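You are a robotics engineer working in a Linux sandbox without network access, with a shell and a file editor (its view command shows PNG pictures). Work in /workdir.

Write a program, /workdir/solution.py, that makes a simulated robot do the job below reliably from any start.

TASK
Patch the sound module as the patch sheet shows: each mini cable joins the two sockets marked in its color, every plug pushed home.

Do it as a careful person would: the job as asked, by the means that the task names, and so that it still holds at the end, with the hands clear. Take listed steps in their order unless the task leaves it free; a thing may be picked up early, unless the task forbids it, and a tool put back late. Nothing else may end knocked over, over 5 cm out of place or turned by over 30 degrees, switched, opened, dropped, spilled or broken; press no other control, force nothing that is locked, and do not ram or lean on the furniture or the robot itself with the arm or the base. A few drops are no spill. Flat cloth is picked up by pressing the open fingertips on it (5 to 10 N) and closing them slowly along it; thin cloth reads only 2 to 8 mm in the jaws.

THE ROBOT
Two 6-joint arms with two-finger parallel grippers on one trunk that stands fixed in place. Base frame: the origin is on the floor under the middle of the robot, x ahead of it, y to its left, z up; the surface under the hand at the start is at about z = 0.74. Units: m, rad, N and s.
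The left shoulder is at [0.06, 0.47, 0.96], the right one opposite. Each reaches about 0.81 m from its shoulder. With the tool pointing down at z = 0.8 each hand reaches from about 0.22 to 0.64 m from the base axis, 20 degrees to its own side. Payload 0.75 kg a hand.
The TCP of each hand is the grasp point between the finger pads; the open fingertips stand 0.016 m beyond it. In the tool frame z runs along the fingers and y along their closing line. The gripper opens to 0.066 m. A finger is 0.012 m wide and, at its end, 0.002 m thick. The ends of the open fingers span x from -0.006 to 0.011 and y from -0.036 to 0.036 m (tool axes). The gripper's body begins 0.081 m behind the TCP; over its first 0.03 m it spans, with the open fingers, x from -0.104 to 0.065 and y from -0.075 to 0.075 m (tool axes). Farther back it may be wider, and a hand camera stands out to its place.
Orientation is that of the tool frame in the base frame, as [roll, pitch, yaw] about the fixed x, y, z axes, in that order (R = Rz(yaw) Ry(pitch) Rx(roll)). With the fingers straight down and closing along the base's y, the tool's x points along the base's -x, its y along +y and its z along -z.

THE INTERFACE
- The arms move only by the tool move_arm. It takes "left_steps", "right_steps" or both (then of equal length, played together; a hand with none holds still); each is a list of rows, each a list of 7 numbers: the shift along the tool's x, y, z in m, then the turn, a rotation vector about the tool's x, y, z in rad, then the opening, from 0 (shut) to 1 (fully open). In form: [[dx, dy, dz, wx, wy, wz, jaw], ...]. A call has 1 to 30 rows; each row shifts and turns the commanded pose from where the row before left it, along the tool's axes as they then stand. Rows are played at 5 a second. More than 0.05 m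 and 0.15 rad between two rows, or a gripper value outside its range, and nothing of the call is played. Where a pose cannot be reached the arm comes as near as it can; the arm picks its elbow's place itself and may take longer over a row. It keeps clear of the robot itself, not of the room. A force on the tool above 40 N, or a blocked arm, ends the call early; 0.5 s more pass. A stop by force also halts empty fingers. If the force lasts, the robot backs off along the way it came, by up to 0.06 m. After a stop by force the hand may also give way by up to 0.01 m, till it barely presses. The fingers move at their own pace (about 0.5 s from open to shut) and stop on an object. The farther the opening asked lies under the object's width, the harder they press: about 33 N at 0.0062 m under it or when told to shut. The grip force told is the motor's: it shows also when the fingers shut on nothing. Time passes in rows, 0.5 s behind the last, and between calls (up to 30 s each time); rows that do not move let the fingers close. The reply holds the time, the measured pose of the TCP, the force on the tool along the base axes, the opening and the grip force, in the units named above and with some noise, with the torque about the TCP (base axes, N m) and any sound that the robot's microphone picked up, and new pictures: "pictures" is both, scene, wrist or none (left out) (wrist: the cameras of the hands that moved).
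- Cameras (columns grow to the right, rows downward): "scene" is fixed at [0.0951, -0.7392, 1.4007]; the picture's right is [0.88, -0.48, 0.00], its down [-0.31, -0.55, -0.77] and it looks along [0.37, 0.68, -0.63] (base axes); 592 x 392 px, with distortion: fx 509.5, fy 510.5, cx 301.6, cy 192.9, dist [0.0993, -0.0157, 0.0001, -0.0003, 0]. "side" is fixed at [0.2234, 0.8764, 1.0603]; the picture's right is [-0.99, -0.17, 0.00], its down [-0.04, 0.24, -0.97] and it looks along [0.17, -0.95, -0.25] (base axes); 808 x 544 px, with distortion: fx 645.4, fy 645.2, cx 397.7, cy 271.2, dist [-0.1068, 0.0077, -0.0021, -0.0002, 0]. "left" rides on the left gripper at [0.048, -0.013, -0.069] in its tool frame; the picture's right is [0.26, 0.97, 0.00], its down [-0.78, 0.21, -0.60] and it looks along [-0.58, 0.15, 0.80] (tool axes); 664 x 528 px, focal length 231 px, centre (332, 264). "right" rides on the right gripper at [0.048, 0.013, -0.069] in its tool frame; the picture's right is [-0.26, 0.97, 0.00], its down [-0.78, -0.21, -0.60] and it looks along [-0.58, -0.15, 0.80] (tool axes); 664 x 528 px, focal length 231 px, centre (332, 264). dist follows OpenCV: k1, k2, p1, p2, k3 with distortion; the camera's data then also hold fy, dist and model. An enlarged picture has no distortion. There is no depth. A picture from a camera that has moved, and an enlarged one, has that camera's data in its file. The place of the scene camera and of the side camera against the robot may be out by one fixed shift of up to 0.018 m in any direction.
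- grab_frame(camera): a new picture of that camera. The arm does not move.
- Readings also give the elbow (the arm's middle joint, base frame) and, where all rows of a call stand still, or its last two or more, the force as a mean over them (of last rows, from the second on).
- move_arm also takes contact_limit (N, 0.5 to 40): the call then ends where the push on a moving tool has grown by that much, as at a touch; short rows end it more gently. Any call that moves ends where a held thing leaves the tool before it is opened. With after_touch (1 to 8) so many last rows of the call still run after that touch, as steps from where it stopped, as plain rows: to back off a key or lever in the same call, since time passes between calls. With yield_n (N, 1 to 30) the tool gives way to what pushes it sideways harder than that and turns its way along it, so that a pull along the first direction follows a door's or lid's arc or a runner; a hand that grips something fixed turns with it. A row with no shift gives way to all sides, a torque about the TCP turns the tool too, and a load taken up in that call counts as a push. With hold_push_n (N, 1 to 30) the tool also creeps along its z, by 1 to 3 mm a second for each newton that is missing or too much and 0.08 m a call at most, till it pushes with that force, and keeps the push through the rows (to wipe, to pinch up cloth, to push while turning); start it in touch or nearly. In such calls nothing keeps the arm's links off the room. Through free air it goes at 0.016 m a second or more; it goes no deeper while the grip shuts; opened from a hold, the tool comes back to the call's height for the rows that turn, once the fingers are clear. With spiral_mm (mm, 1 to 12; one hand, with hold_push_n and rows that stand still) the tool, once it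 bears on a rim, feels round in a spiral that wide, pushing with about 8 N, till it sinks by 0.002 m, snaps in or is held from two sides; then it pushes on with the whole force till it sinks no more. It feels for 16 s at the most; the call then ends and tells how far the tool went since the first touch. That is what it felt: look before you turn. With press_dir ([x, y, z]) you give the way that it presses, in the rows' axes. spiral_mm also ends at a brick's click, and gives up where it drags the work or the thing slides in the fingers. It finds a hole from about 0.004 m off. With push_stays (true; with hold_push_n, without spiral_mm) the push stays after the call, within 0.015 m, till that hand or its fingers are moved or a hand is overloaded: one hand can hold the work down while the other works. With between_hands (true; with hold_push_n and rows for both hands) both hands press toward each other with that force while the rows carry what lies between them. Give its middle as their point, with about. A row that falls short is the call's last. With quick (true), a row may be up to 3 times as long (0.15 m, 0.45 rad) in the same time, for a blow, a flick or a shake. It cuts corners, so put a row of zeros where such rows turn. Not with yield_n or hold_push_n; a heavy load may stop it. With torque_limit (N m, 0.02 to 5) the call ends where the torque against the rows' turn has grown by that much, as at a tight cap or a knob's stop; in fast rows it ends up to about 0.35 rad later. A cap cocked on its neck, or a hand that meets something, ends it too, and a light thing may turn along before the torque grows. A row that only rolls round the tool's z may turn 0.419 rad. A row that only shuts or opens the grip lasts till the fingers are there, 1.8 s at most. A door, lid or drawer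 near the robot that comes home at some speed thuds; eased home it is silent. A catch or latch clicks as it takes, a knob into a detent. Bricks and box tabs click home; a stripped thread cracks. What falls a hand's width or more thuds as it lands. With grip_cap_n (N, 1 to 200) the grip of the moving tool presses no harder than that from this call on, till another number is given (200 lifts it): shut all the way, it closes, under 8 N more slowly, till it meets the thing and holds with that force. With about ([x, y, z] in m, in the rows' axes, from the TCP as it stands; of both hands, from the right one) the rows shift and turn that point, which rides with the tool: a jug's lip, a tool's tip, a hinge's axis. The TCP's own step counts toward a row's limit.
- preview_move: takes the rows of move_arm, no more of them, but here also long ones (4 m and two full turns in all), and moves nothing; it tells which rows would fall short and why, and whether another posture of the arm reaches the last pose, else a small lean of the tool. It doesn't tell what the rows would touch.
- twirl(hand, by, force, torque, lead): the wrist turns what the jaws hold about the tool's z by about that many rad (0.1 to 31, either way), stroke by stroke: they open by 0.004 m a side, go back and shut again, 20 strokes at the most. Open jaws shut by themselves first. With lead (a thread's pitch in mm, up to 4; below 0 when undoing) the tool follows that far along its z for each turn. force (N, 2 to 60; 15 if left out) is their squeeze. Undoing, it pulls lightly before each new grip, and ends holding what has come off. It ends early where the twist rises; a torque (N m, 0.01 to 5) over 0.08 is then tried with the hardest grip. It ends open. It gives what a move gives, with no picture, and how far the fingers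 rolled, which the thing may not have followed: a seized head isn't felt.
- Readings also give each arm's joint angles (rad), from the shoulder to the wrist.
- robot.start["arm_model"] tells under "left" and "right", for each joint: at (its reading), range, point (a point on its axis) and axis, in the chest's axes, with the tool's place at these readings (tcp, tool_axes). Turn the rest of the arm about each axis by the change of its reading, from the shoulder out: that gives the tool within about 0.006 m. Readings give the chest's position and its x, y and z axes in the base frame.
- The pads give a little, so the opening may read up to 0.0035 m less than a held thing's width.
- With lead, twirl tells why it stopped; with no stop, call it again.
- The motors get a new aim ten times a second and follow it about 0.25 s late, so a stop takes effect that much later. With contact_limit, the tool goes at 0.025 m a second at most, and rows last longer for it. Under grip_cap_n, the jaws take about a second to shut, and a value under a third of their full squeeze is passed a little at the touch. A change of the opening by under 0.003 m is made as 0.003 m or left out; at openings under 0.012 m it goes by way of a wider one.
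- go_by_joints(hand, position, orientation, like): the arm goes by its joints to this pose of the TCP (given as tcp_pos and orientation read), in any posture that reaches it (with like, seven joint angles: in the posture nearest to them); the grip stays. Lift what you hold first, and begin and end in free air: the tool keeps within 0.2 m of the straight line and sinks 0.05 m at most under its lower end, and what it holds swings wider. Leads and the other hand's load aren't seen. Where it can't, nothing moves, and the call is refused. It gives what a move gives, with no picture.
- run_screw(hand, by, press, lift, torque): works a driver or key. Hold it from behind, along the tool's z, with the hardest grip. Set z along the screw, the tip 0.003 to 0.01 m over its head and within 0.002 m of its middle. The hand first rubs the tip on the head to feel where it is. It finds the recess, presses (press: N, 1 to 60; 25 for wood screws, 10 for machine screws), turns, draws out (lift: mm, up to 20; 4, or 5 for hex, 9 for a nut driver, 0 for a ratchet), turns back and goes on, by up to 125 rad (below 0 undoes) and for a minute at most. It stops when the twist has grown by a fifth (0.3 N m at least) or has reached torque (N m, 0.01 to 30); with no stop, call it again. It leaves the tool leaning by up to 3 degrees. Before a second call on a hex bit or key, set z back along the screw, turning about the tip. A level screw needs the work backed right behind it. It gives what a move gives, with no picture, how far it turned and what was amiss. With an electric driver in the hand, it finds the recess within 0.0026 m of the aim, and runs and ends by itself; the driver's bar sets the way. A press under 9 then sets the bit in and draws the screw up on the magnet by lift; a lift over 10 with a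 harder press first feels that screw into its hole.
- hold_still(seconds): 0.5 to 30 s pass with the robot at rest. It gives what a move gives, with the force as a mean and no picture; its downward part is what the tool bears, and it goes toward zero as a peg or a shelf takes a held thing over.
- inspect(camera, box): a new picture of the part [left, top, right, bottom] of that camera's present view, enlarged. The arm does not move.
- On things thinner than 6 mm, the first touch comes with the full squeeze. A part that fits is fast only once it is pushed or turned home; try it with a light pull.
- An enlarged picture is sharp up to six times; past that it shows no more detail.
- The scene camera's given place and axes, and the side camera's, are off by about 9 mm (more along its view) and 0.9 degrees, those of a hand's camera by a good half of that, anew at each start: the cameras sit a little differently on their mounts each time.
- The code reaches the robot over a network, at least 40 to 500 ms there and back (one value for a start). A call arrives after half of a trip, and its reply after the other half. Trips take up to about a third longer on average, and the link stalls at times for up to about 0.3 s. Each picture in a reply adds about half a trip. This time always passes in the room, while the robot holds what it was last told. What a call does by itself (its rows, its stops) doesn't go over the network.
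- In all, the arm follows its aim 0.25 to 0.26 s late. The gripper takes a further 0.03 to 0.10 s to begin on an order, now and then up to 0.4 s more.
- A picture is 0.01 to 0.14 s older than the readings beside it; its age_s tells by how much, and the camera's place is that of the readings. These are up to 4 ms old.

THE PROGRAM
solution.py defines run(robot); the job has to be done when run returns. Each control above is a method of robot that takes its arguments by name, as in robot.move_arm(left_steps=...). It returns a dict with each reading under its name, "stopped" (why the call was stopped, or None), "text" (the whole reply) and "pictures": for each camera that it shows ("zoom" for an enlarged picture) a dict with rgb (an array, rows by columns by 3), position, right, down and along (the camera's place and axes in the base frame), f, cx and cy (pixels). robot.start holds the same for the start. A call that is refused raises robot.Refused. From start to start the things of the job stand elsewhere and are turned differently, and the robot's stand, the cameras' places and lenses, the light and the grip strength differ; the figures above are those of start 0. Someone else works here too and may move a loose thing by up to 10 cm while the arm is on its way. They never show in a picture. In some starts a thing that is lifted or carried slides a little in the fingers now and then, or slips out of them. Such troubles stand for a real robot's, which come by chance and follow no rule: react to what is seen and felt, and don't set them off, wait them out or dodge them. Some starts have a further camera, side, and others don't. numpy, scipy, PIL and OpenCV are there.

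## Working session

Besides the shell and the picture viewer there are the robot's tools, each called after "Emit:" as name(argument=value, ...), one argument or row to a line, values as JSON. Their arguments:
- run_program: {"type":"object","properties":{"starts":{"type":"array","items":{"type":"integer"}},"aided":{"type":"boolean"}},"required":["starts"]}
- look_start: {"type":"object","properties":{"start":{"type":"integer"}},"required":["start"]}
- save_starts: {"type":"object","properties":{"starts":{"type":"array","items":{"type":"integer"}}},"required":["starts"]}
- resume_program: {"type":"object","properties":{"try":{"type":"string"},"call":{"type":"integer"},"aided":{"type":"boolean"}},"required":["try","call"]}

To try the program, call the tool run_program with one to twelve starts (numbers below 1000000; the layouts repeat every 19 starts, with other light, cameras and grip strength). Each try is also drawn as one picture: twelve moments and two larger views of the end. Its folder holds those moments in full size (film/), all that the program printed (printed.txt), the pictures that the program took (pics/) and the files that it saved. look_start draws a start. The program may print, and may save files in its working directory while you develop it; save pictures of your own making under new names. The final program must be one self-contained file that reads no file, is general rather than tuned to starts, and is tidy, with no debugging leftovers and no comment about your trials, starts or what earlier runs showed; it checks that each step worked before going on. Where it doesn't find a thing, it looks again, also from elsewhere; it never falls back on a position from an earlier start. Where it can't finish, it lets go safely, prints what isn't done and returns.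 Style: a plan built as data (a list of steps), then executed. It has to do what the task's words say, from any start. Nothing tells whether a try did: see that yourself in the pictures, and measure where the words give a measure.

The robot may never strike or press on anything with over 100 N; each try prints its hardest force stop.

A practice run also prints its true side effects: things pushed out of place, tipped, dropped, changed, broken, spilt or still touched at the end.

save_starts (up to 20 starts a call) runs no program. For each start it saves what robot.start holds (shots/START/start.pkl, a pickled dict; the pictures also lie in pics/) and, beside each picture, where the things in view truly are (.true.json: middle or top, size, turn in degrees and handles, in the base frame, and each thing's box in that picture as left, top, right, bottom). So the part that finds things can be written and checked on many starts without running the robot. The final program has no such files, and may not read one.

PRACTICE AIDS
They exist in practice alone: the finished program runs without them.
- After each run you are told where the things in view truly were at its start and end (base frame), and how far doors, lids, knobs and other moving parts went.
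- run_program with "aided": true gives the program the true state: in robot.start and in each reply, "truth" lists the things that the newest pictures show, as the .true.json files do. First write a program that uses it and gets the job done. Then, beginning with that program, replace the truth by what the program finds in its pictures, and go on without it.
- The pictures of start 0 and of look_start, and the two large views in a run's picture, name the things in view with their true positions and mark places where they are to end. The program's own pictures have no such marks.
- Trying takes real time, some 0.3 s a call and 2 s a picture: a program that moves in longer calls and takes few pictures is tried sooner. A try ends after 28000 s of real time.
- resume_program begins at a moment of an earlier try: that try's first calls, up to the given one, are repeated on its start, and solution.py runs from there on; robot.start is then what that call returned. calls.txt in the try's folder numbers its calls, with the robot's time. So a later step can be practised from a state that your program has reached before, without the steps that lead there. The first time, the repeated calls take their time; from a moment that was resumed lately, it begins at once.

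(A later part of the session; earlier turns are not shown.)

```bash
cd /workdir; cat src/g_rig.py src/h_survey.py
```

```text
# ------------------------------------------------------------ moving, looking

ROW_SHIFT, ROW_TURN, CALL_ROWS = 0.047, 0.142, 28
CABLE_REACH = 0.21
# How far a way may be bowed up, bowed inward, and drawn toward the straight line.
DETOURS = sorted(itertools.product((0, 0.03, 0.07, 0.12, -0.04), (0, 0.04, 0.08, 0.13), (0, 0.06)), key=length)


def row_sizes(aims):
    """For each step of the arms' joint commands, its size as a share of what one row may have."""
    steps = np.array([arm.steps(aim) for arm, aim in aims.items()])
    return np.maximum(length(steps[..., :3]) / ROW_SHIFT, length(steps[..., 3:]) / ROW_TURN).max(0)


def resampled(track, way, marks):
    return np.transpose([np.interp(marks, way, joint) for joint in track.T])


class Rig:
    """Both arms: straight moves, routes around obstacles, pushes, grips and pictures."""

    def __init__(self, robot, world):
        self.robot, self.world = robot, world
        self.arms = [Arm(name, robot.start) for name in HANDS]
        self.dropped = {}  # for each colour, where its cable was let go or lost
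        self.time = 0.0
        self.chance, self.whim = np.random.default_rng(0), 0.0  # after trouble, choices vary a little

    def other(self, arm):
        return self.arms[arm is self.arms[0]]

    def holders(self):
        return [arm for arm in self.arms if arm.grip]

    def read(self, reply):
        self.time = reply["time"]
        for arm in self.arms:
            arm.read(reply)
        return reply

    def check_grips(self):
        lost = [arm for arm in self.arms if arm.grip and arm.opening < 0.004]
        for arm in lost:
            colour, arm.grip = arm.grip.colour, None
            self.dropped[colour] = arm.pose[:3, 3]
        if lost:
            raise Trouble(f"the {colour} cable slipped out of the {lost[0].name} hand")

    def command(self, aims, free=False, **options):
        """One call of move_arm through joint commands for some arms; returns its reply. Free moves touch nothing."""
        before = {arm: arm.joints for arm in aims}
        way = np.r_[0, np.cumsum(np.floor(row_sizes(aims) / 1.04) + 1)]  # a step that is too long is split
        aims = {arm: resampled(aim, way, np.arange(way[-1] + 1)) for arm, aim in aims.items()}
        rows = {arm.name + "_steps": [[*row, arm.jaw] for row in arm.steps(aim).tolist()] for arm, aim in aims.items()}
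        reply = self.read(self.robot.move_arm(**rows, **options))
        short = re.search(r"out of reach.*?row (\d+)", reply["text"])
        for arm, aim in aims.items():
            aim = aim[:int(short[1])] if short else aim
            arm.lead = np.zeros(6) if reply["stopped"] else aim[-1] - arm.joints
            if free and not reply["stopped"]:
                arm.follow(before[arm], aim)
        return {**reply, "short": bool(short)}

    def play(self, tracks, pace=0.85, eased=False, **options):
        """Play joint tracks of equal length, one for each moving arm.

        pace is the share of full speed. An eased move starts and ends softly, so that cables swing little.
        With a contact limit, tells whether a touch ended the move.
        """
        aims = {arm: arm.aims(track) for arm, track in tracks.items()}
        way = np.r_[0, np.cumsum(row_sizes(aims) + 1e-9)]
        rows = way[-1] / pace * (np.pi / 2 if eased else 1)
        calls = int(rows / CALL_ROWS) + 1
        shares = np.linspace(0, 1, int(rows / calls) + 2)
        for done in range(calls):
            marks = way[-1] * (done + (np.sin(shares * np.pi / 2) ** 2 if eased else shares)) / calls
            reply = self.command({arm: resampled(aim, way, marks) for arm, aim in aims.items()}, free=True, **options)
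            astray = max(abs(arm.lead).max() for arm in aims)
            for arm in aims:
                arm.lead = arm.lead.clip(-arm.play(arm.joints), arm.play(arm.joints))
            self.check_grips()
            if reply["stopped"] and "contact_limit" in options:
                return True
            if reply["stopped"] or reply["short"] or astray > 0.1:
                raise HeldUp(f"a move ended early ({reply['stopped'] or 'it fell short'})")
        return False

    def track(self, arm, poses):
        """Joints through poses that begin near the present one."""
        joints, margin = arm.solve(poses)
        if margin.min() < min(-0.12, arm.solve(arm.pose)[1] - 0.03) or abs(np.diff([arm.joints, *joints], axis=0)).max() > 0.6:
            raise Trouble(f"the {arm.name} hand cannot go straight there")
        return joints

    def straight(self, arm, pose, pace=0.6, **options):
        """Move the tool along a straight line."""
        return self.play({arm: self.track(arm, blend(arm.pose, pose, np.linspace(0, 1, 13)[1:]))}, pace, **options)

    def withdraw(self, arm, distance):
        """Draw the hand back along its fingers; where it lacks room, more upward or toward its shoulder."""
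        rises, inward = combinations(np.array([0, 0.5, 1, 2, 6]), np.array([0, 1, 3]))
        ways = np.outer(rises, Z) + np.outer(inward, unit(arm.shoulder - arm.pose[:3, 3])) - arm.pose[:3, 2]
        poses = shift(distance * unit(ways)) @ arm.pose
        joints, margin = arm.solve(poses)
        other = self.other(arm)
        gaps = np.c_[self.world.gaps(arm, joints), gap_between((arm, other), (joints, other.joints))]
        costs = 0.2 * np.sqrt(rises) + 0.8 * np.sqrt(inward) + crowding(gaps, 0.025).sum(1) + (1 - margin / 0.05).clip(0) ** 2
        self.straight(arm, poses[costs.argmin()], pace=0.4)

    def nudge(self, arm, turns, free=True):
        """Turn the shoulder and the wrist from where they stand by each row of turns; the other joints relax."""
        aims = arm.aims(arm.joints + turns)
        aims[1:] = np.where(SHOULDER + WRIST, aims[1:], arm.joints)
        if self.command({arm: aims}, free)["stopped"]:
            raise Trouble(f"the {arm.name} hand has met something")
        self.check_grips()

    def press(self, arm, poses, forces):
        """Go through poses, one a row, with the joints wound up to push straight down with these forces."""
        aims = arm.aims(self.track(arm, poses)) + np.outer([0, *forces], arm.give(-Z))
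        reply = self.command({arm: aims})
        if reply["short"]:
            self.set_jaw(arm, arm.jaw * FULL_OPENING)
        self.check_grips()
        return reply

    def tether(self, places):
        """The length spanned by a cable that is held at both ends, for the hands at these places."""
        ends = [place for arm, place in zip(self.arms, places) if arm.grip]
        held = [arm.grip.colour for arm in self.arms if arm.grip]
        ends += [self.world.socket(socket) + 0.02 * Z for socket, colour in self.world.entered.items() if [colour] == held]
        return length(ends[0] - ends[1]) if len(ends) == 2 else np.zeros(len(places[0]))

    def way(self, arm, goal, detour, floor):
        """The way to joint angles with a detour: its joints, its places, and its lack of room."""
        parts = np.linspace(0, 1, 25)
        joints = arm.joints + np.outer(parts, goal - arm.joints)
        poses = arm.links(joints)[0]
        if any(detour):
            up, inward, straighter = detour
            places = poses[:, :3, 3]
            bow = np.sin(np.pi * parts)[:, None] ** 0.7 * (up * Z + inward * level(arm.shoulder - places))
            swing = places - np.linspace(places[0], places[-1], len(parts))
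            poses = shift(bow - swing * min(1, straighter / (length(swing).max() + 1e-9))) @ poses
            joints, margin = arm.solve(poses)
            if margin.min() < min(0, margin[0]) - 0.02 or abs(np.diff(joints, axis=0)).max() > 0.45:
                return joints, poses[:, :3, 3], np.inf
        lack = shortfall(self.world.gaps(arm, joints), 0.035) + shortfall(poses[:, 2, 3] - floor, 0)
        if self.world.hanging and not arm.grip:
            lack += 0.3 * shortfall(self.world.gaps(arm, joints, boxes=[self.world.hanging]), 0.035)
        return joints, poses[:, :3, 3], lack

    def ways(self, goals, floor):
        """The joint tracks to goals with the least detours that leave room, and their lack of room."""
        way = functools.cache(lambda arm, detour: self.way(arm, goals.get(arm, arm.joints), detour, floor))
        choices = itertools.product(*(DETOURS if arm in goals else DETOURS[:1] for arm in self.arms))
        least, best = np.inf, None
        for detours in sorted(choices, key=lambda detours: length(detours).sum()):
            tracks, places, lacks = zip(*map(way, self.arms, detours))
            # A cable between the hands must not be drawn taut, nor get so slack that a loop of it catches on them.
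            span = self.tether(places)
            lack = sum(lacks) + shortfall(CABLE_REACH - span, 0) + 0.2 * all(arm.grip for arm in self.arms) * shortfall(span, 0.19)
            if lack < least:
                lack += shortfall(gap_between(self.arms, tracks), 0.04)
            if lack < least:
                least, best = lack, tracks
            if least < 0.003:
                break
        return {arm: track[1:] for arm, track in zip(self.arms, best) if arm in goals}, least

    def route(self, goals, floor=0.0):
        """Move arms to joint goals, clear of things and above a floor; together, or else one after the other."""
        tracks, lack = self.ways(goals, floor)
        if lack > 0.015 and len(goals) == 2:
            for first in self.arms:
                postures = [goals[arm] if arm is first else arm.joints for arm in self.arms]
                places = [arm.links(joints)[0][None, :3, 3] for arm, joints in zip(self.arms, postures)]
                early, early_lack = self.ways({first: goals[first]}, floor)
                if early_lack < 0.01 and gap_between(self.arms, postures) > 0.04 and self.tether(places) < CABLE_REACH + 0.02:
                    self.play(early, eased=bool(first.grip))
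                    tracks, lack = self.ways(goals, floor)
                    break
        if lack > 0.035:
            raise Trouble("there is no clear way for the hands")
        with self.retracing(tracks):
            self.play(tracks, eased=any(arm.grip for arm in goals))

    @contextlib.contextmanager
    def retracing(self, tracks):
        """If the arms are held up on these tracks, take them a little way back; all the way if a cable joins them."""
        try:
            yield
        except HeldUp:
            reached = np.argmin(sum(length(track - arm.joints) for arm, track in tracks.items()))
            first = 0 if len(self.holders()) == 2 else max(0, reached - 5)
            self.play({arm: track[first:reached + 1][::-1] for arm, track in tracks.items()}, pace=0.5)
            raise

    def cheapest(self, arm, poses, costs, what, room=0.03, further=lambda joints: 0):
        """The joints of the reachable pose that costs least, obstacles and further costs included."""
        joints, margin = arm.solve(poses)
        costs = costs + cramp(margin) + self.whim * self.chance.normal(size=len(margin))
        best = np.argsort(costs)[:150]
        costs = costs[best] + 2 * crowding(self.world.gaps(arm, joints[best]), room).sum(-1) + further(joints[best])
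        if costs.min() == np.inf:
            raise Trouble(f"the {arm.name} hand cannot reach {what}")
        return joints[best[costs.argmin()]]

    def wait(self, seconds):
        self.read(self.robot.hold_still(seconds=seconds))
        self.check_grips()

    def set_jaw(self, arm, opening, **options):
        """Open or shut the fingers where the hand stands, with the joints relaxed."""
        arm.jaw = opening / FULL_OPENING
        self.command({arm: np.array([arm.joints + arm.lead, arm.joints])}, **options)

    def look(self, arm, target=None, size=0.0):
        """A picture from the hand, enlarged to about size metres around a target; fingers marked as hidden."""
        if target is None:
            picture = Picture(self.robot.grab_frame(camera=arm.name)["pictures"][arm.name])
        else:
            point, lens = carry(inverse(arm.pose @ arm.mount), target), arm.lens
            half = lens.size / 2 * min(1, size * lens.focus / max(point[2], 0.05) / lens.size[1])
            middle = np.clip(lens.pixel(point), half, lens.size - half)
            box = np.r_[middle - half, middle + half].round().astype(int).tolist()
            picture = Picture(self.robot.inspect(camera=arm.name, box=box)["pictures"]["zoom"])
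            for sign in [-arm.side] if arm.grip else [-1, 1]:
                picture.hide(carry(inverse(arm.mount), finger_corners(arm.opening, sign)))
        picture.pose = arm.pose @ arm.mount
        return picture


def cramp(margin):
    """A cost for postures near the joints' limits; infinite beyond them."""
    return np.where(margin > 0, (1 - margin / 0.25).clip(0) ** 2, np.inf)


# ------------------------------------------------------------- finding things

def levelled(camera, board, slope=0.0):
    """A board's pose in the base frame, with the tilt error of the camera's pose taken out."""
    seen = camera @ board
    up = seen[:3, :3] @ (np.sin(slope), 0, np.cos(slope))
    return shift(camera[:3, 3]) @ frame(aligning(up, Z)) @ shift(-camera[:3, 3]) @ seen


# How a plug is searched for: how far it may be turned in its expected plane and tilted out of it, how much nearer
# it may be than that plane, and the least merit that convinces.
Search = collections.namedtuple("Search", "swing tilt scales merit")
LYING_ANYWHERE, LYING_NEAR = Search(np.pi, 0.12, (1, 1.2), 0.8), Search(36 * DEG, 0.04, (0.85, 1, 1.18), 0.74)
HANGING_ANYWHERE = Search(72 * DEG, 0.5, (0.5, 0.64, 0.8, 1, 1.25, 1.55), 0.76)
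HANGING_NEAR = Search(36 * DEG, 0.4, (0.85, 1, 1.18), 0.84)


def plugs_in(picture, colour, plane, spread, search):
    """Plugs of a colour in a picture, as frames in the base frame, the most convincing first."""
    likeness, plane = picture.likeness(colour), inverse(picture.pose) @ plane
    fits = [fit_plug(picture, likeness, plug, view_ranges(plug, 0.2 * length(plug[:3, 3]), search.tilt))
            for plug in spot_plugs(picture, likeness, plane, spread, search.swing, search.scales)]
    plugs_in.last = fits  # DEV
    least = max([search.merit] + [merit - 0.2 for _, merit in fits])
    return [picture.pose @ plug for plug, merit in sorted(fits, key=lambda fit: -fit[1]) if merit > least]


class Survey:
    """Finds the module, the sheet and the loose cables with the hands' cameras."""

    def __init__(self, rig):
        self.rig, self.world, self.arms = rig, rig.world, rig.arms
        self.lying = {}

    def view(self, arm, target, distance, pitch=0.0):
        """Joints that point the hand at a target from a distance, near the wished pitch."""
        turns, tilts, rolls, ways = combinations(np.arange(-90, 91, 15) * DEG, np.arange(-15, 46, 7.5) * DEG,
                                                 np.arange(-90, 91, 30) * DEG, distance * np.array([1, 1.2, 1.45]))
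        poses = frame(attitude(turns, pitch + tilts, rolls), target) @ shift(np.outer(-ways, Z) - 0.02 * X)
        wished = attitude(0, pitch)
        costs = 3 * length(poses[:, :3, 2] - wished[:, 2]) + length(poses[:, :3, 0] - wished[:, 0]) + 2 * ways / distance
        return self.rig.cheapest(arm, poses, costs, "a view", room=0.06)

    def find_module(self):
        """Find the panel from above, and see where each camera sits on its hand."""
        guess, panels, unseen = shift((0.43, 0, PANEL_Z)), [], list(self.arms)
        for pitch, x in ((8, 0.32), (-5, 0.3), (25, 0.34), (15, 0.26)):
            self.rig.route({arm: arm.solve(frame(attitude(0, pitch * DEG), (x, 0.13 * arm.side, 1.1)))[0]
                            for arm in self.arms})
            for arm in self.arms:
                picture = self.rig.look(arm)
                mount = find_mount([picture, arm.lens], arm.mount, arm.opening) if arm in unseen else None
                if mount is not None:
                    arm.mount = mount
                    unseen.remove(arm)
                camera = arm.pose @ arm.mount
                panel = PANEL.find(picture, inverse(camera) @ guess, 0.17)
                if panel is not None:
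                    panels.append(levelled(camera, panel))
            if len(panels) >= 2 and not unseen:
                break
        if unseen or not panels or np.ptp(panels, axis=0)[:3, 3].max() > 0.06:
            raise Trouble("the module was not seen clearly")
        self.world.place_panel(panels)

    def read_sheet(self):
        """Find the sheet behind the module and read which sockets each colour joins."""
        guess = frame(about(Y, -SHEET_SLOPE), self.world.panel[:3, 3] + (0.22, 0, 0.135))
        self.world.sheet = guess @ shift(0.04 * Z)
        for arm in sorted(self.arms, key=lambda arm: -arm.side * guess[1, 3]) * 2:
            other = self.rig.other(arm)
            self.rig.route({arm: self.view(arm, guess[:3, 3], 0.36, 60 * DEG), other: other.home})
            picture = self.rig.look(arm, guess[:3, 3] - 0.02 * Z, 0.46)
            sheet = SHEET.find(picture, inverse(picture.pose) @ guess, 0.13)
            if sheet is None:
                continue
            guess = levelled(picture.pose, sheet, SHEET_SLOPE)
            guess[2, 3] = TABLE_Z - SHEET_FOOT * np.sin(SHEET_SLOPE)
            self.world.sheet = guess
            discs = picture.pixel(carry(sheet, SHEET.dots[:, None] + 0.004 * about(Z, np.arange(6))[..., 0]))
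            if not (picture.shows(discs) & picture.clear(discs)).all():
                continue
            shares = {colour: sample(picture.likeness(colour), discs).mean(1) for colour in COLOURS}
            wiring = {colour: [socket for socket, part in zip(SOCKETS, share) if part > 0.6]
                      for colour, share in shares.items() if share.max() > 0.6}
            if wiring and all(len(sockets) == 2 for sockets in wiring.values()):
                self.world.wiring = wiring
                return
        raise Trouble("the patch sheet could not be read")

    def places(self):
        """Places to search: beside the module first, then all around it and on it."""
        return [carry(self.world.panel, (x, y, TABLE_Z - PANEL_Z))
                for x, y in ((-0.05, 0.3), (-0.05, -0.3), (-0.15, 0.2), (-0.15, -0.2), (-0.15, 0), (0.08, 0.27),
                             (0.08, -0.27), (-0.14, 0.42), (-0.14, -0.42), (0.03, 0.45), (0.03, -0.45), (0, 0.08), (0, -0.08))]

    def note_plugs(self, picture, colour, place, spread):
        """The loose plugs of a colour that lie around a place; remembers where they are."""
        plugs, eye = plugs_in(picture, colour, shift([*place[:2], TABLE_Z + 0.008]), spread, LYING_ANYWHERE), picture.pose[:3, 3]
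        for socket in set(self.world.wiring[colour]) & set(self.world.entered):
            standing = self.world.socket(socket) + 0.015 * Z
            plugs = [plug for plug in plugs if length(np.cross(unit(on_axis(plug, PLUG_MIDDLE) - eye), standing - eye)) > 0.025]
        if plugs:
            self.lying[colour] = np.mean([on_axis(plug, PLUG_MIDDLE) for plug in plugs[:2]], 0)
        return plugs[:2]

    def find_cables(self):
        """Look at the table on both sides of the module and note where the plugs lie."""
        places = dict(zip(self.arms, self.places()))
        self.rig.route({arm: self.view(arm, place, 0.3, 5 * DEG) for arm, place in places.items()})
        for arm, place in places.items():
            picture = self.rig.look(arm, place, 0.46)
            for colour in self.world.wiring:
                self.note_plugs(picture, colour, place, 0.24)

    def search(self, colour):
        """Look for a cable where it fell or last lay, then all around; yields pictures and the plugs in them."""
        known = [self.rig.dropped.pop(colour, None), self.lying.get(colour)]
        for place in [place for place in known if place is not None] + self.places():
            place = np.array([*place[:2], TABLE_Z])
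            arm = min(self.arms, key=lambda arm: length(place - arm.shoulder))
            other = self.rig.other(arm)
            arm.jaw, other.jaw, arm.grip, other.grip = 1.0, 1.0, None, None
            self.rig.route({arm: self.view(arm, place, 0.22 if self.world.over_module(place, 0.03) else 0.15), other: other.home})
            picture = self.rig.look(arm, place, 0.26)
            plugs = self.note_plugs(picture, colour, place, 0.16)
            if plugs:
                yield picture, plugs
```

```bash
cd /workdir; sed -n 1,270p src/i_hold.py
```

```text
# ------------------------------------------------------------- holding plugs

class Hold:
    """A way to hold a plug.

    angle is that between the fingers and the pin, which leans toward the camera; the fingers
    meet the axis so far back from the pin's tip, and so deep along their own length.
    """

    def __init__(self, angle, back, depth):
        self.angle, self.back = np.asarray(angle), back
        self.point = np.array([FINGER_MIDDLE, 0, FINGER_END - depth])

    def tool(self, plug, closing):
        """Tool poses that hold the plug so, once fingers that close along the given directions have squared it."""
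        axis, angle = unit(plug[:3, 2] - (closing @ plug[:3, 2])[..., None] * closing), self.angle[..., None]
        z = axis * np.cos(angle) + np.cross(axis, closing) * np.sin(angle)
        axes = np.stack(np.broadcast_arrays(np.cross(closing, z), closing, z), -1)
        return frame(axes, on_axis(plug, self.back) - axes @ self.point)

    def plug(self):
        """The plug's frame in the tool frame."""
        return plug_frame(self.point, about(Y, self.angle)[:, 2], self.back)


# Holds for plugging in; the flatter ones reach farther.
INSERTS = [Hold(angle * DEG, 0.030, 0.009) for angle in (48, 51.5, 55)]
# A hold that keeps the fingers clear of a cable that curls behind its plug.
BY_THE_FRONT = Hold(75 * DEG, 0.021, 0.008)
PICK_DEPTH, NARROW, ONE_PLUG = 0.0038, 0.024, (0.006, 0.0115)
CABLE, HANGING_Z, CLOSE = 0.3, 1.0, 0.025
# How far the hand leans to swivel a plug on the table, and how much farther till its housing is just clear of the table.
SWIVEL_TILT, FURTHER_TILT = 43 * DEG, 5 * DEG
PIVOT = np.array([FINGER_MIDDLE, 0, FINGER_END - PICK_DEPTH])
DRAWN_IN = np.array([0.001, 0, -0.002])  # how closing fingers shift a hanging plug
# How far from its expected place a held plug is searched for, in the tool frame: along, across and out of the
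# fingers' plane; and how far turned in and out of that plane.
GRIP_RANGES = np.array([0.01, 0.008, 0.002, 0.55, 0.3])
LEEWAY = 1.25  # the misfit that is put up with where gripping anew would cost much


class Grip:
    """What a hand holds: a cable's colour and the plug's frame in the tool frame."""

    def __init__(self, colour, plug):
        self.colour, self.plug = colour, plug
        self.unseen = self.failures = 0
        self.socket = None  # the socket that the pin is in
        self.evaded = []  # for each try that the cable's other plug has evaded, the way that the hand leant
        self.forget_sightings()

    def forget_sightings(self):
        self.bearings, self.ranges = collections.deque(maxlen=3), collections.deque(maxlen=9)
        self.merit = 0.0  # that of the clearest sighting
        self.landed = False  # once the tip has touched the panel, touch tells its range better than sight

    def note(self, plug, merit, eye):
        """Take in one more sighting of the plug's ends. A picture tells their bearings well, but their ranges badly."""
        ends = on_axis(plug, np.array([0, BARREL_END])) - eye
        self.bearings.append(unit(ends))
        if not (self.landed and len(self.ranges) > 2):
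            self.ranges.append(length(ends))
        tip, rear = eye + unit(np.median(self.bearings, 0)) * np.median(self.ranges, 0)[:, None]
        self.plug, self.merit = plug_frame(tip, unit(tip - rear)), max(self.merit, merit)

    def angle(self):
        """The angle between the fingers and the pin."""
        return np.arctan2(self.plug[0, 2], self.plug[2, 2])

    def reach(self):
        """How far back from the pin's tip the fingers meet the plug's axis, and how deep along their own length."""
        back = (self.plug[0, 3] - FINGER_MIDDLE) / max(self.plug[0, 2], 0.1)
        return back, FINGER_END - on_axis(self.plug, back)[2]

    def misfit(self, side):
        """How far the plug is from sitting as it should for entering a socket; up to 1 will do."""
        back, depth = self.reach()
        return 0.3 * self.failures + max(
            abs(depth - 0.011) / 0.012, abs(back - 0.03) / 0.01, abs(self.angle() / DEG - 48) / 18, abs(self.plug[1, 2]) / 0.3,
            (0.026 - clearance(self.plug, side)) / 0.02, 0.72 * np.sqrt(self.unseen))

    def firm(self, side):
        """Whether the plug can be pushed home as it is held."""
        return self.reach()[1] > 0.005 and clearance(self.plug, side) > PIN + 0.005


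def clearance(held, side):
    """How far the whole hand stays behind the tip of a held plug."""
    spheres = hand_spheres(side, 2 * BARREL_RADIUS)
    return ((held[:3, 3] - spheres[:, :3]) @ held[:3, 2] - spheres[:, 3]).min()


def upright(held, point, back, headings):
    """Tool poses, toward the headings, that have a held plug pin down through point, so far back from its tip."""
    axes = aligning(held[:3, 2], -Z)
    axes = about(Z, headings - np.arctan2(axes[1, 2], axes[0, 2])) @ axes
    return frame(axes, point - axes @ on_axis(held, back))


def steeper(pose):
    """A pose for swivelling, with the hand leant as far as it may."""
    return pose @ frame(about(Y, FURTHER_TILT), PIVOT) @ shift(-PIVOT)


def facing(plug):
    """A frame at the plug's middle with x along its pin and z toward the origin, as far as that goes."""
    middle, x = on_axis(plug, PLUG_MIDDLE), plug[:3, 2]
    y = unit(np.cross(x, middle))
    return frame(np.transpose([x, y, np.cross(x, y)]), middle)


def fit_grip(arm, picture):
    """Measure in a picture how the plug sits in the fingers; tells whether it was seen."""
    grip, tool = arm.grip, inverse(arm.mount)
    along, across = about(Y, grip.angle())[:, [2, 0]].T
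    ranges = GRIP_RANGES[:, None] * [along, across, Y, across, Y] @ tool[:3, :3].T
    likeness, before = picture.likeness(grip.colour), tool @ grip.plug
    plug, merit = fit_plug(picture, likeness, before, ranges)
    gain = merit - plug_merits(picture, softened(picture, likeness, before), before[:3, 3], before[:3, 2])
    g = arm.mount @ plug; b = (g[0, 3] - FINGER_MIDDLE) / max(g[0, 2], 0.1); print('   grip', round(merit, 2), 'gain', round(gain, 2), 'back', round(b * 1e3, 1), 'depth', round((FINGER_END - on_axis(g, b)[2]) * 1e3, 1), np.degrees(np.arctan2(g[:2, 2], g[2, 2])).round(1))  # DEV
    if merit < 0.72:
        return False
    if gain > 0.25 + 0.5 * max(0, grip.merit - merit):  # it has moved
        grip.forget_sightings()
    if merit > grip.merit - 0.2:  # else it is partly hidden
        grip.note(arm.mount @ plug, merit, arm.mount[:3, 3])
    grip.unseen = 0
    return True


def covered(picture, points, colours):
    """For points in the base frame, whether the picture shows one of the colours there."""
    pixels = picture.pixel(carry(inverse(picture.pose), points))
    return picture.shows(pixels) & (np.max([sample(picture.likeness(colour), pixels) for colour in colours], 0) > 0.6)


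def flanks(picture, plug, backs):
    """How much of the table is covered by cables to the left and to the right of a lying plug, so far back from its tip."""
    along, aside = combinations(np.linspace(-0.008, 0.008, 13), np.arange(0.0075, 0.017, 0.001))
    places, aside = on_axis(plug, np.add.outer(backs, along)) - 0.003 * Z, np.outer(aside, unit(np.cross(Z, plug[:3, 2])))
    return np.array([covered(picture, places + sign * aside, COLOURS).mean(-1) for sign in (1, -1)])


class Handling:
    """Picks a cable up and passes its ends between the hands till both hold them fit to plug in."""

    def __init__(self, rig, survey):
        self.rig, self.survey, self.world, self.arms = rig, survey, rig.world, rig.arms
        self.partings = collections.Counter()  # for each colour, how often its plugs were parted from their neighbours
        self.picks = collections.Counter()  # for each colour and arm, how often that arm has gone for it

    def glimpse(self, arm, colour, plug, spread, hanging):
        """The plugs that one picture shows around the expected one, the nearest first."""
        middle = on_axis(plug, PLUG_MIDDLE)
        picture = self.rig.look(arm, middle, 2 * spread + 0.06)
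        plane, eye = picture.pose @ facing(inverse(picture.pose) @ plug), picture.pose[:3, 3]
        search = LYING_NEAR if not hanging else HANGING_ANYWHERE if spread > 0.04 else HANGING_NEAR
        seen = plugs_in(picture, colour, plane, spread, search)
        seen = [plug for plug in seen if length(np.cross(unit(on_axis(plug, PLUG_MIDDLE) - eye), middle - eye)) < 1.3 * spread]
        return sorted(seen, key=lambda plug: length(on_axis(plug, PLUG_MIDDLE) - middle))

    def sight(self, arm, colour, plug, spreads, hanging=True):
        """The plug that is expected about there, as the hand sees it now; what a wide look finds is looked at closely."""
        for spread in spreads:
            for seen in self.glimpse(arm, colour, plug, spread, hanging)[:2]:
                closer = self.glimpse(arm, colour, seen, CLOSE, hanging) if spread > 0.05 and hanging else [seen]
                if closer:
                    return closer[0]
            print('   not seen', spread)  # DEV
            self.rig.wait(1)
        raise Trouble(f"the {colour} plug is not where it was expected")

    def note_grip(self, arm, colour, hold):
        """Check that the shut fingers hold one plug, and note it."""
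        print('   shut', round(arm.opening, 4), arm.force)  # DEV
        if not ONE_PLUG[0] < arm.opening < ONE_PLUG[1]:
            raise Trouble(f"the {arm.name} hand did not get the {colour} plug alone")
        arm.grip = Grip(colour, hold.plug())

    def shut(self, arm, colour, hold):
        self.rig.set_jaw(arm, 0)
        self.note_grip(arm, colour, hold)

    def look_at_grip(self, arm):
        return self.rig.look(arm, carry(arm.pose, on_axis(arm.grip.plug, 0.022)), 0.07)

    def see_grip(self, arm):
        """Measure the grip in a close picture; tells whether the plug was seen, and counts the times that it was not."""
        arm.grip.unseen += 1
        return fit_grip(arm, self.look_at_grip(arm))

    def let_go(self, arm):
        arm.grip = None
        self.rig.set_jaw(arm, NARROW)

    # ---- picking a cable off the table

    def pick_options(self, picture, colour, plug):
        """For each hand its best way to pick a lying plug, as (cost, arm, plug, hold, pose).

        No cable should lie under the fingers, nor across the plug, least of all ahead of the fingers.
        """
        rolls, angles, backs = combinations(np.arange(-30, 31, 10) * DEG, np.arange(75, 126, 10) * DEG, np.linspace(0.0215, 0.0305, 4))
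        flat = plug_frame(on_axis(plug, PLUG_MIDDLE), level(plug[:3, 2]), PLUG_MIDDLE)
        poses = Hold(angles, backs, PICK_DEPTH).tool(flat, about(flat[:3, 2], rolls) @ np.cross(flat[:3, 2], Z))
        clutter = flanks(picture, plug, backs).mean(0)
        along = np.arange(0.002, 0.07, 0.001)
        crossed = covered(picture, on_axis(plug, along) + 0.004 * Z, set(COLOURS) - {colour})
        burden = (crossed * np.where(along < backs[:, None] + 0.008, 3, 1)).max(1)
        for arm in self.arms:
            joints, margin = arm.solve(poses)
            costs = (3 * (angles - 85 * DEG) ** 2 + 8 * rolls ** 2 + 200 * abs(backs - 0.0245)
                     + 5 * np.tanh(8 * clutter) + burden + length(plug[:3, 3] - arm.shoulder)
                     + crowding(self.world.gaps(arm, joints, NARROW)[:, 1:] - 0.003, 0.025).sum(1)
                     + cramp(np.minimum(margin, arm.solve(shift(0.06 * Z) @ poses)[1]))
                     + self.rig.whim * self.rig.chance.normal())
            best = costs.argmin()
            print('      option', arm.name, costs[best].round(1), clutter[best].round(2), burden[best]) if costs[best] < 9 else 0  # DEV
            yield costs[best], arm, plug, Hold(angles[best], backs[best], PICK_DEPTH), poses[best]

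    def pick(self, colour, handicap=lambda arm: 0):
        """Find a loose plug and pick it up, swivelled in the grip for plugging in; handicap is a cost for either arm."""
        self.world.hanging = None
        for picture, plugs in self.survey.search(colour):
            options = [option for plug in plugs for option in self.pick_options(picture, colour, plug)]
            cost, arm, plug, hold, pose = min(options, key=lambda option: option[0] + handicap(option[1]) + 3 * self.picks[colour, option[1]])
            print('   pick', [round(float(o[0]), 2) for o in options], arm.name, plug[:3, 3].round(3), np.degrees(hold.angle).round(), hold.back)  # DEV
            if cost < 17:
                break
        else:
            raise Trouble(f"no {colour} plug was found within reach")
        left, right = flanks(picture, plug, np.array([hold.back]))[:, 0]
        may_part = self.partings[colour] < 3 and not self.world.over_module(on_axis(plug, PLUG_END), 0.01)
        print('   flanks', round(left, 2), round(right, 2))  # DEV
        if (may_part and max(left, right) > 0.75) or (not self.go_down(arm, colour, plug, hold, pose, NARROW) and may_part):
            self.part(arm, colour, plug, 1 if left > right else -1)
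            return self.pick(colour, handicap)
        self.picks[colour, arm] += 1
        self.rig.set_jaw(arm, 0, grip_cap_n=14)
        if arm.opening > ONE_PLUG[1]:
            self.pass_over_neighbour(arm)
        place = carry(arm.pose, hold.point)
        self.rig.straight(arm, shift(0.01 * Z) @ arm.pose, pace=0.35)
        self.note_grip(arm, colour, hold)
        self.draw_forward(arm, level(plug[:3, 2]))

        def clutter(places):
            around = places[:, None] + 0.004 * np.array(list(itertools.product(range(-3, 4), range(-3, 4), [-1])))
            own = covered(picture, around, [colour]) & (length(places - on_axis(plug, hold.back))[:, None] > 0.015)
            return 3 * np.tanh(8 * (covered(picture, around, set(COLOURS) - {colour}) | own).mean(1))

        self.swivel(arm, self.resting(arm, place, clutter))

    def go_down(self, arm, colour, plug, hold, pose, opening):
        """Bring the fingers, opened so far, down to the table at a lying plug; tells whether they got there."""
        other = self.rig.other(arm)
        arm.jaw = opening / FULL_OPENING
        self.rig.route({arm: arm.solve(shift(0.05 * Z) @ pose)[0], other: other.home})
        return self.touch_down(arm, self.come_over(arm, colour, plug, hold, 0.005 if opening else 0.0022) + 0.002)

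    def part(self, arm, colour, plug, side):
        """Put the shut fingers down between a plug's cable and what lies close beside it (1: to its left), and open them."""
        self.partings[colour] += 1
        if arm.pose[2, 3] < PANEL_Z:
            self.rig.straight(arm, shift(0.04 * Z) @ arm.pose)
        angles = np.arange(75, 126, 10) * DEG
        behind = Hold(angles, PLUG_END + 0.008, PICK_DEPTH)
        behind.point += 0.0045 * side * Y
```

```bash
cd /workdir; sed -n 271,520p src/i_hold.py
```

```text
        poses = behind.tool(plug, unit(np.cross(plug[:3, 2], Z)))
        joints = self.rig.cheapest(arm, poses, abs(angles - 90 * DEG) + cramp(arm.solve(shift(0.06 * Z) @ poses)[1]), "the plugs")
        self.go_down(arm, colour, plug, behind, arm.links(joints)[0], 0)
        self.rig.set_jaw(arm, np.clip(2 * self.world.gaps(arm, arm.joints, 0.02)[1:].min(), NARROW, 0.05))
        self.rig.straight(arm, shift(0.05 * Z) @ arm.pose, pace=0.4)

    def draw_forward(self, arm, forward):
        """Raise the plug and draw it forward as far as there is room, out from under a cable that may lie across it."""
        draws = np.linspace(0, 0.05, 6)
        poses = shift(np.outer(draws, forward) + 0.02 * Z) @ arm.pose
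        joints, margin = arm.solve(poses)
        slack = CABLE_REACH - self.rig.tether([poses[:, :3, 3]] * 2)
        room = np.min([self.world.gaps(arm, joints)[:, 1:].min(1), margin, slack], 0)
        self.rig.straight(arm, poses[(draws + 5 * np.minimum.accumulate(room).clip(None, 0.02)).argmax()], pace=0.4)

    def come_over(self, arm, colour, plug, hold, aside):
        """By sight, bring the fingers a little above a lying plug, at most so far aside; tells how far they have to sink then."""
        first = plug
        for tries in range(7):
            if abs(plug[2, 2]) < 0.25:
                plug = plug_frame(on_axis(plug, PLUG_MIDDLE), level(plug[:3, 2]), PLUG_MIDDLE)
            plug = self.sight(arm, colour, plug, (CLOSE, 0.045, 0.07), hanging=False)
            if length(level(plug[:3, 2]) - level(first[:3, 2])) > 20 * DEG:
                raise Trouble(f"the {colour} plug has been moved")
            way = on_axis(plug, hold.back) + 0.009 * Z - carry(arm.pose, hold.point)
            misses = way @ level(plug[:3, 2]) / 0.004, way @ arm.pose[:3, 1] / aside, way[2] / 0.005
            print('   over', (np.array(misses) * (4, aside * 1e3, 5)).round(1), plug[:3, 3].round(4), plug[:3, 2].round(2), arm.force)  # DEV
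            if length(np.array(misses)) < max(1, 0.3 * tries + 0.1):
                return 0.009 - way[2]
            way[2] = max(way[2], TABLE_Z + 0.008 - carry(arm.pose, hold.point)[2]) + 0.016 * (length(way[:2]) > 0.01)
            self.rig.straight(arm, shift(way) @ arm.pose, pace=0.45)
        raise Trouble(f"the {arm.name} hand does not get over the {colour} plug")

    def touch_down(self, arm, distance):
        """Lower the fingertips till they rest lightly on the table; tells whether they got there."""
        goal = arm.pose[2, 3] - distance
        self.rig.press(arm, shift(np.outer((0.4, 0.8, 1, 1), -distance * Z)) @ arm.pose, (0, 1, 2, -2))
        print('   touch', round(distance * 1e3, 1), 'short', round((arm.pose[2, 3] - goal) * 1e3, 1), arm.pose[2, 3].round(4), arm.force)  # DEV
        return arm.pose[2, 3] - goal < 0.0095

    def pass_over_neighbour(self, arm):
        """Another cable is caught beside the plug: narrow the fingers above it, so that they come down inside it."""
        low = arm.pose
        print('   neighbour', round(arm.opening, 4))  # DEV
        self.rig.set_jaw(arm, 0.018)
        for _ in range(4):
            if arm.pose[2, 3] < low[2, 3] + 0.0035:
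                self.rig.straight(arm, shift(0.0055 * Z) @ low)
        self.rig.set_jaw(arm, 0.0115)
        self.touch_down(arm, arm.pose[2, 3] - low[2, 3] + 0.002)
        self.rig.set_jaw(arm, 0)

    def resting(self, arm, place, clutter=lambda places: 0):
        """A pose near a place in which the held plug lies on the table and the hand leans over its cable.

        Other places are taken only near the module, where the table surely is.
        """
        grid = np.transpose(combinations(np.arange(-0.13, 0.08, 0.02), np.arange(-0.34, 0.35, 0.02), [0]))
        places = np.vstack([place, self.world.panel[:3, 3] + grid]) * (1, 1, 0) + (TABLE_Z + 0.005) * Z
        costs = (15 * length(places - place) + clutter(places) + 99 * self.world.over_module(places, 0.018)
                 + 80 * (self.rig.tether([places] * 2) + 0.02 - CABLE_REACH).clip(0))
        which, headings = combinations(np.argsort(costs)[:70], np.arange(0, 360, 15) * DEG)
        axes = attitude(headings, SWIVEL_TILT, np.pi)
        poses = frame(axes, places[which] - axes @ PIVOT)
        joints, margins = arm.solve(np.array([poses, retracted(poses, 0.03), steeper(poses)]))
        gaps = self.world.gaps(arm, joints)[..., 1:].min((0, 2))
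        costs = (costs[which] + 0.8 * abs(joints[0] - arm.joints)[:, 3:].sum(1) + np.where(gaps > 0.006, 0, np.inf)
                 + 2 * cramp(margins.min(0)))
        j = self.rig.cheapest(arm, poses, costs, "a free place on the table"); k = length(joints[0] - j).argmin(); print('   resting', (places[which[k]] - place).round(3), round(headings[k] / DEG), round(costs[k], 1), (j - arm.joints).round(1), gaps[k].min().round(3))  # DEV
        return arm.links(self.rig.cheapest(arm, poses, costs, "a free place on the table"))[0]

    def swivel(self, arm, pose):
        """Press the rear of the lightly held plug on the table, so that it turns between the fingers; then grip it hard."""
        self.rig.route({arm: arm.solve(retracted(pose, 0.03))[0]})
        arm.grip.plug = frame(about(Y, 60 * DEG - arm.grip.angle()), PIVOT) @ shift(-PIVOT) @ arm.grip.plug
        for _ in range(3):
            poses = np.vstack([blend(arm.pose, pose, np.array([0.3, 0.6, 0.8, 1])), blend(pose, steeper(pose), np.array([0, 0.4, 0.7, 1, 1]))])
            self.rig.press(arm, poses, (0, 0, 1, 3, 3, 3, 3, 3, 0))
            print('   swivel', (carry(arm.pose, PIVOT)[2] - TABLE_Z).round(4), arm.force)  # DEV
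            if self.see_grip(arm) and clearance(arm.grip.plug, arm.side) > 0.012:
                break
            pose = shift(((carry(arm.pose, PIVOT) - carry(pose, PIVOT))[2] - 0.007) * Z) @ pose
        self.rig.straight(arm, shift(0.03 * Z) @ arm.pose, pace=0.5)
        self.rig.set_jaw(arm, 0, grip_cap_n=200)

    def lift(self, arm):
        """Raise the held end, as nearly straight up as the arm can, till the cable hangs clear.

        The hand first turns its cable's side inward: later, with its fingers level, that turn would wind the cable round them.
        """
        outward = level(arm.pose[:3, 3] - arm.shoulder)
        turns, pitches, reaches = combinations(np.arange(-30, 31, 15) * DEG, np.arange(0, 131, 10) * DEG, np.arange(-0.15, 0.151, 0.03))
        axes = attitude(np.arctan2(outward[1], outward[0]) + turns, pitches, arm.side * 80 * DEG)
        for height in (TABLE_Z + 0.18, HANGING_Z + 0.27):
            if height > arm.pose[2, 3] + 0.04:
                poses = frame(axes, (*arm.pose[:2, 3], height) + np.outer(reaches, outward))
                self.rig.route({arm: self.rig.cheapest(arm, poses, pitches + abs(turns) + 15 * abs(reaches), "up")})

    def pick_up(self, colour):
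        """Pick a cable up by one plug, and lift it till the other one hangs free."""
        self.pick(colour)
        self.lift(self.rig.holders()[0])

    # ---- taking the hanging end

    def middle(self, taker=None):
        """Where the hands meet: over the module, so that a cable that slips lands within reach; a little toward the taker."""
        return np.array([np.clip(self.world.panel[0, 3] - 0.07, 0.31, 0.41), 0.02 * taker.side if taker else 0, HANGING_Z])

    def presenting(self, arm):
        """Joints that hold the cable's end so that its other plug hangs in the middle.

        One finger is above the other, so a pull cannot swivel the plug, and the cable leaves on the robot's side.
        """
        turns, pitches, rolls = combinations(np.arange(20, 101, 10) * DEG, np.arange(50, 101, 10) * DEG, np.arange(60, 106, 15) * DEG)
        axes = attitude(-arm.side * turns, pitches, arm.side * rolls)
        cable_end = self.middle(self.rig.other(arm)) + (CABLE + 0.01) * Z + 0.02 * axes @ arm.grip.plug[:3, 2]
        poses = frame(axes, cable_end - axes @ on_axis(arm.grip.plug, PLUG_END))
        costs = 0.5 * abs(turns - 60 * DEG) + abs(pitches - 80 * DEG) + abs(rolls - 90 * DEG)
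        return self.rig.cheapest(arm, poses, costs, "the middle", further=lambda joints: 0.5 * abs(joints - arm.joints).max(1))

    def letting_hang(self, arm, hanging):
        """Joints that hold the plug pin down at a place."""
        outward, turns = level(hanging - arm.shoulder), np.arange(-70, 71, 10) * DEG
        poses = upright(arm.grip.plug, hanging, PLUG_MIDDLE, np.arctan2(outward[1], outward[0]) + turns)
        costs = abs(turns) + 3 * cramp(arm.solve(shift(-0.06 * Z) @ np.array([poses, retracted(poses, 0.07)]))[1].min(0))
        return self.rig.cheapest(arm, poses, costs, "the middle", further=lambda joints: 0.3 * abs(joints - arm.joints).max(1))

    def approach(self, arm, plug, hold, distance, inertia):
        """Joints that stand a distance short of holding a hanging plug, with the hand clear of its cable.

        The cable has to pass on the hand's inner side, or it would catch on the housing once the hands are level.
        """
        other = self.rig.other(arm)
        turns, leans = combinations(np.arange(-70, 71, 10) * DEG, np.arange(-35, 36, 7) * DEG)
        sideways = unit(np.cross(-plug[:3, 2], about(Z, turns) @ level(plug[:3, 3] - arm.shoulder)))
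        poses = hold.tool(plug, np.cos(leans)[:, None] * sideways + np.outer(np.sin(leans), plug[:3, 2]))
        body = hand_spheres(arm.side, FULL_OPENING)[:BODY_SPHERES]
        centres = body[:, :3] @ np.swapaxes(poses[:, :3, :3], 1, 2) + poses[:, None, :3, 3]
        rear = on_axis(plug, 0.065)
        cable = np.vstack([np.linspace(rear, end, 20) for end in (self.middle(arm) + CABLE * Z, rear + 0.2 * Z, on_axis(plug, 0.14))])
        gaps = (length(centres[:, :, None] - cable) - body[:, 3:]).min((1, 2))
        postures, margin = arm.solve(poses)
        costs = (7 * (1 - gaps / 0.065).clip(0) ** 2 + 3 * leans ** 2 + 3 * (arm.side * leans < -0.01) + 0.5 * turns ** 2
                 + 2 * cramp(margin / 1.3) + 3 * cramp((postures[:, 2] - JOINT_LOW[2]) / 2.8)
                 + sum(3 * (1 - length(poses[:, :3, 0] - way) / 0.7).clip(0) for way in other.grip.evaded[-2:]))

        def further(joints):
            near = arm.solve(retracted(arm.links(joints)[0], -distance))[0]
            gaps = gap_between((arm, other), (np.array([joints, near]), other.joints)).min(0)
            return inertia * abs(joints - arm.joints).max(1) + 5 * crowding(gaps, 0.05)

        j = self.rig.cheapest(arm, retracted(poses, distance), costs, "the hanging plug", further=further); k = abs(arm.solve(retracted(poses, distance))[0] - j).sum(1).argmin(); print('   approach', round(turns[k] / DEG), round(leans[k] / DEG), round(gaps[k], 3), j.round(2), plug[:3, 3].round(3), plug[:3, 2].round(2)); return j  # DEV
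        return self.rig.cheapest(arm, retracted(poses, distance), costs, "the hanging plug", further=further)

    def come_round(self, arm, colour, plug, hold):
        """By sight, bring the open fingers round a hanging plug."""
        first, dodges = plug, 0
        for tries in range(8):
            before, plug = plug, self.sight(arm, colour, plug, (CLOSE, 0.045, 0.08))
            dodges += tries > 1 and length(on_axis(plug, hold.back) - on_axis(before, hold.back)) > 0.011
            if dodges > 1 or length(plug[:3, 2] - first[:3, 2]) > 30 * DEG:
                raise Trouble(f"the {arm.name} hand pushes the {colour} plug away")
            offset = carry(inverse(arm.pose), on_axis(plug, hold.back)) + DRAWN_IN - hold.point
            pose = hold.tool(plug, arm.pose[:3, 1]) @ shift(DRAWN_IN)
            turn = length(rotation_vector(inverse(arm.pose) @ pose)) if tries < 4 else 0
            misses = offset @ about(Y, hold.angle) / (0.003, 0.007, 0.0035)
            print('   home', (offset @ about(Y, hold.angle) * 1e3).round(1), round(turn / DEG, 1), plug[:3, 2].round(2), arm.force)  # DEV
            if max(length(misses), turn / (4 * DEG)) < max(1, 0.3 * tries + 0.1):
                return
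            if turn < 2.5 * DEG:
                pose = arm.pose @ shift(offset)
            if length(offset) > 0.04 or abs(offset[1]) > arm.opening / 2 - 0.012:
                pose = retracted(pose, 0.022)
            self.rig.straight(arm, pose, pace=0.45)
        raise Trouble(f"the {arm.name} hand does not get round the {colour} plug")

    def let_hang(self, taker, holder):
        """Bring the taker's end down and let it hang; tells where its plug then is."""
        self.spread()
        self.rig.route({holder: self.presenting(holder), taker: self.letting_hang(taker, self.middle(taker) + 0.03 * Z)})
        plug = shift(-0.02 * Z) @ taker.pose @ taker.grip.plug
        taker.grip, holder.grip.evaded = None, []
        self.rig.set_jaw(taker, FULL_OPENING)
        self.rig.straight(taker, retracted(taker.pose, 0.08))
        return self.sight(taker, holder.grip.colour, plug_frame(on_axis(plug, PLUG_MIDDLE), -Z, PLUG_MIDDLE), (0.06, 0.12))

    def find_hanging(self, taker, holder, hold):
        """Hold the cable up in the middle and find its free plug; a curled cable hangs less far down."""
        taker.jaw = 1.0
        for rise, distance in ((0, 0.14), (0.09, 0.17), (0, 0.22)):
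            plug = plug_frame(self.middle(taker) + rise * Z, -Z, PLUG_MIDDLE)
            goals = {} if rise or distance > 0.2 else {holder: self.presenting(holder)}
            self.rig.route({**goals, taker: self.approach(taker, plug, hold, distance, 0 if goals else 0.4)}, floor=HANGING_Z + 0.22)
            self.rig.wait(1.5)
            with contextlib.suppress(Trouble):
                return self.sight(taker, holder.grip.colour, plug, (0.08, 0.14))
            self.rig.check_grips()
        raise Trouble("the cable's free plug was not seen")

    def take_hanging(self, taker, hold):
        """Let the cable hang from the other hand, and take its free end."""
        holder = self.rig.other(taker)
        grip, top = holder.grip, self.middle(taker) + CABLE * Z
        if len(grip.evaded) % 3 == 2 and not taker.grip:
            hold = BY_THE_FRONT
        self.world.hanging = box_along(self.middle(taker), top, 0.02)
        plug = self.let_hang(taker, holder) if taker.grip else self.find_hanging(taker, holder, hold)
        self.world.hanging = box_along(plug[:3, 3], top, 0.015)
        self.rig.route({taker: self.approach(taker, plug, hold, 0.08, 0.4)})
        grip.evaded.append(taker.pose[:3, 0])
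        self.come_round(taker, grip.colour, plug, hold)
        self.shut(taker, grip.colour, hold)
        grip.evaded, self.world.hanging = [], None
        self.rig.straight(taker, shift(0.04 * Z + 0.03 * level(taker.shoulder - taker.pose[:3, 3])) @ taker.pose)
        self.see_grip(taker)

    def spread(self):
        """Hold both ends side by side, with their pins down."""
        goals, turns = {}, np.arange(10, 81, 10) * DEG
        for arm in self.arms:
            held = arm.grip.plug if arm.grip.misfit(arm.side) < LEEWAY else INSERTS[0].plug()
            poses = upright(held, self.middle() + (0, 0.1 * arm.side, 0.08), PLUG_MIDDLE, -arm.side * turns)
            goals[arm] = self.rig.cheapest(arm, poses, abs(turns - 45 * DEG), "the middle")
        self.rig.route(goals)

    def put_down(self):
        """Lay a held cable on the table: beside the module, or in front of it once its other end is plugged in."""
        if len(self.rig.holders()) == 2 and not any(arm.grip.socket for arm in self.arms):
            with contextlib.suppress(Trouble):
                self.spread()
        for arm in sorted(self.rig.holders(), key=lambda arm: arm.pose[2, 3]):
            colour, other = arm.grip.colour, self.rig.other(arm)
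            if not (arm.grip.socket or other.grip):
                place = arm.pose[:3, 3] * (1, 1, 0) + TABLE_Z * Z
                if colour not in self.world.entered.values():
                    # The free plug lands far back, and the cable is laid from there toward the robot.
                    far, place = (self.world.panel[:3, 3] + (x, 0.29 * arm.side, TABLE_Z - PANEL_Z) for x in (0.08, -0.07))
                    self.lift(arm)
                    self.rig.route({arm: self.survey.view(arm, far, 0.36), other: other.home})
                with contextlib.suppress(Trouble):
                    pose = self.resting(arm, place)
                    self.rig.route({arm: arm.solve(retracted(pose, 0.03))[0], other: other.home})
                    self.rig.straight(arm, retracted(pose, 0.01), pace=0.4)
            self.rig.dropped[colour] = arm.pose[:3, 3]
            self.let_go(arm)
            self.rig.withdraw(arm, 0.06)
```

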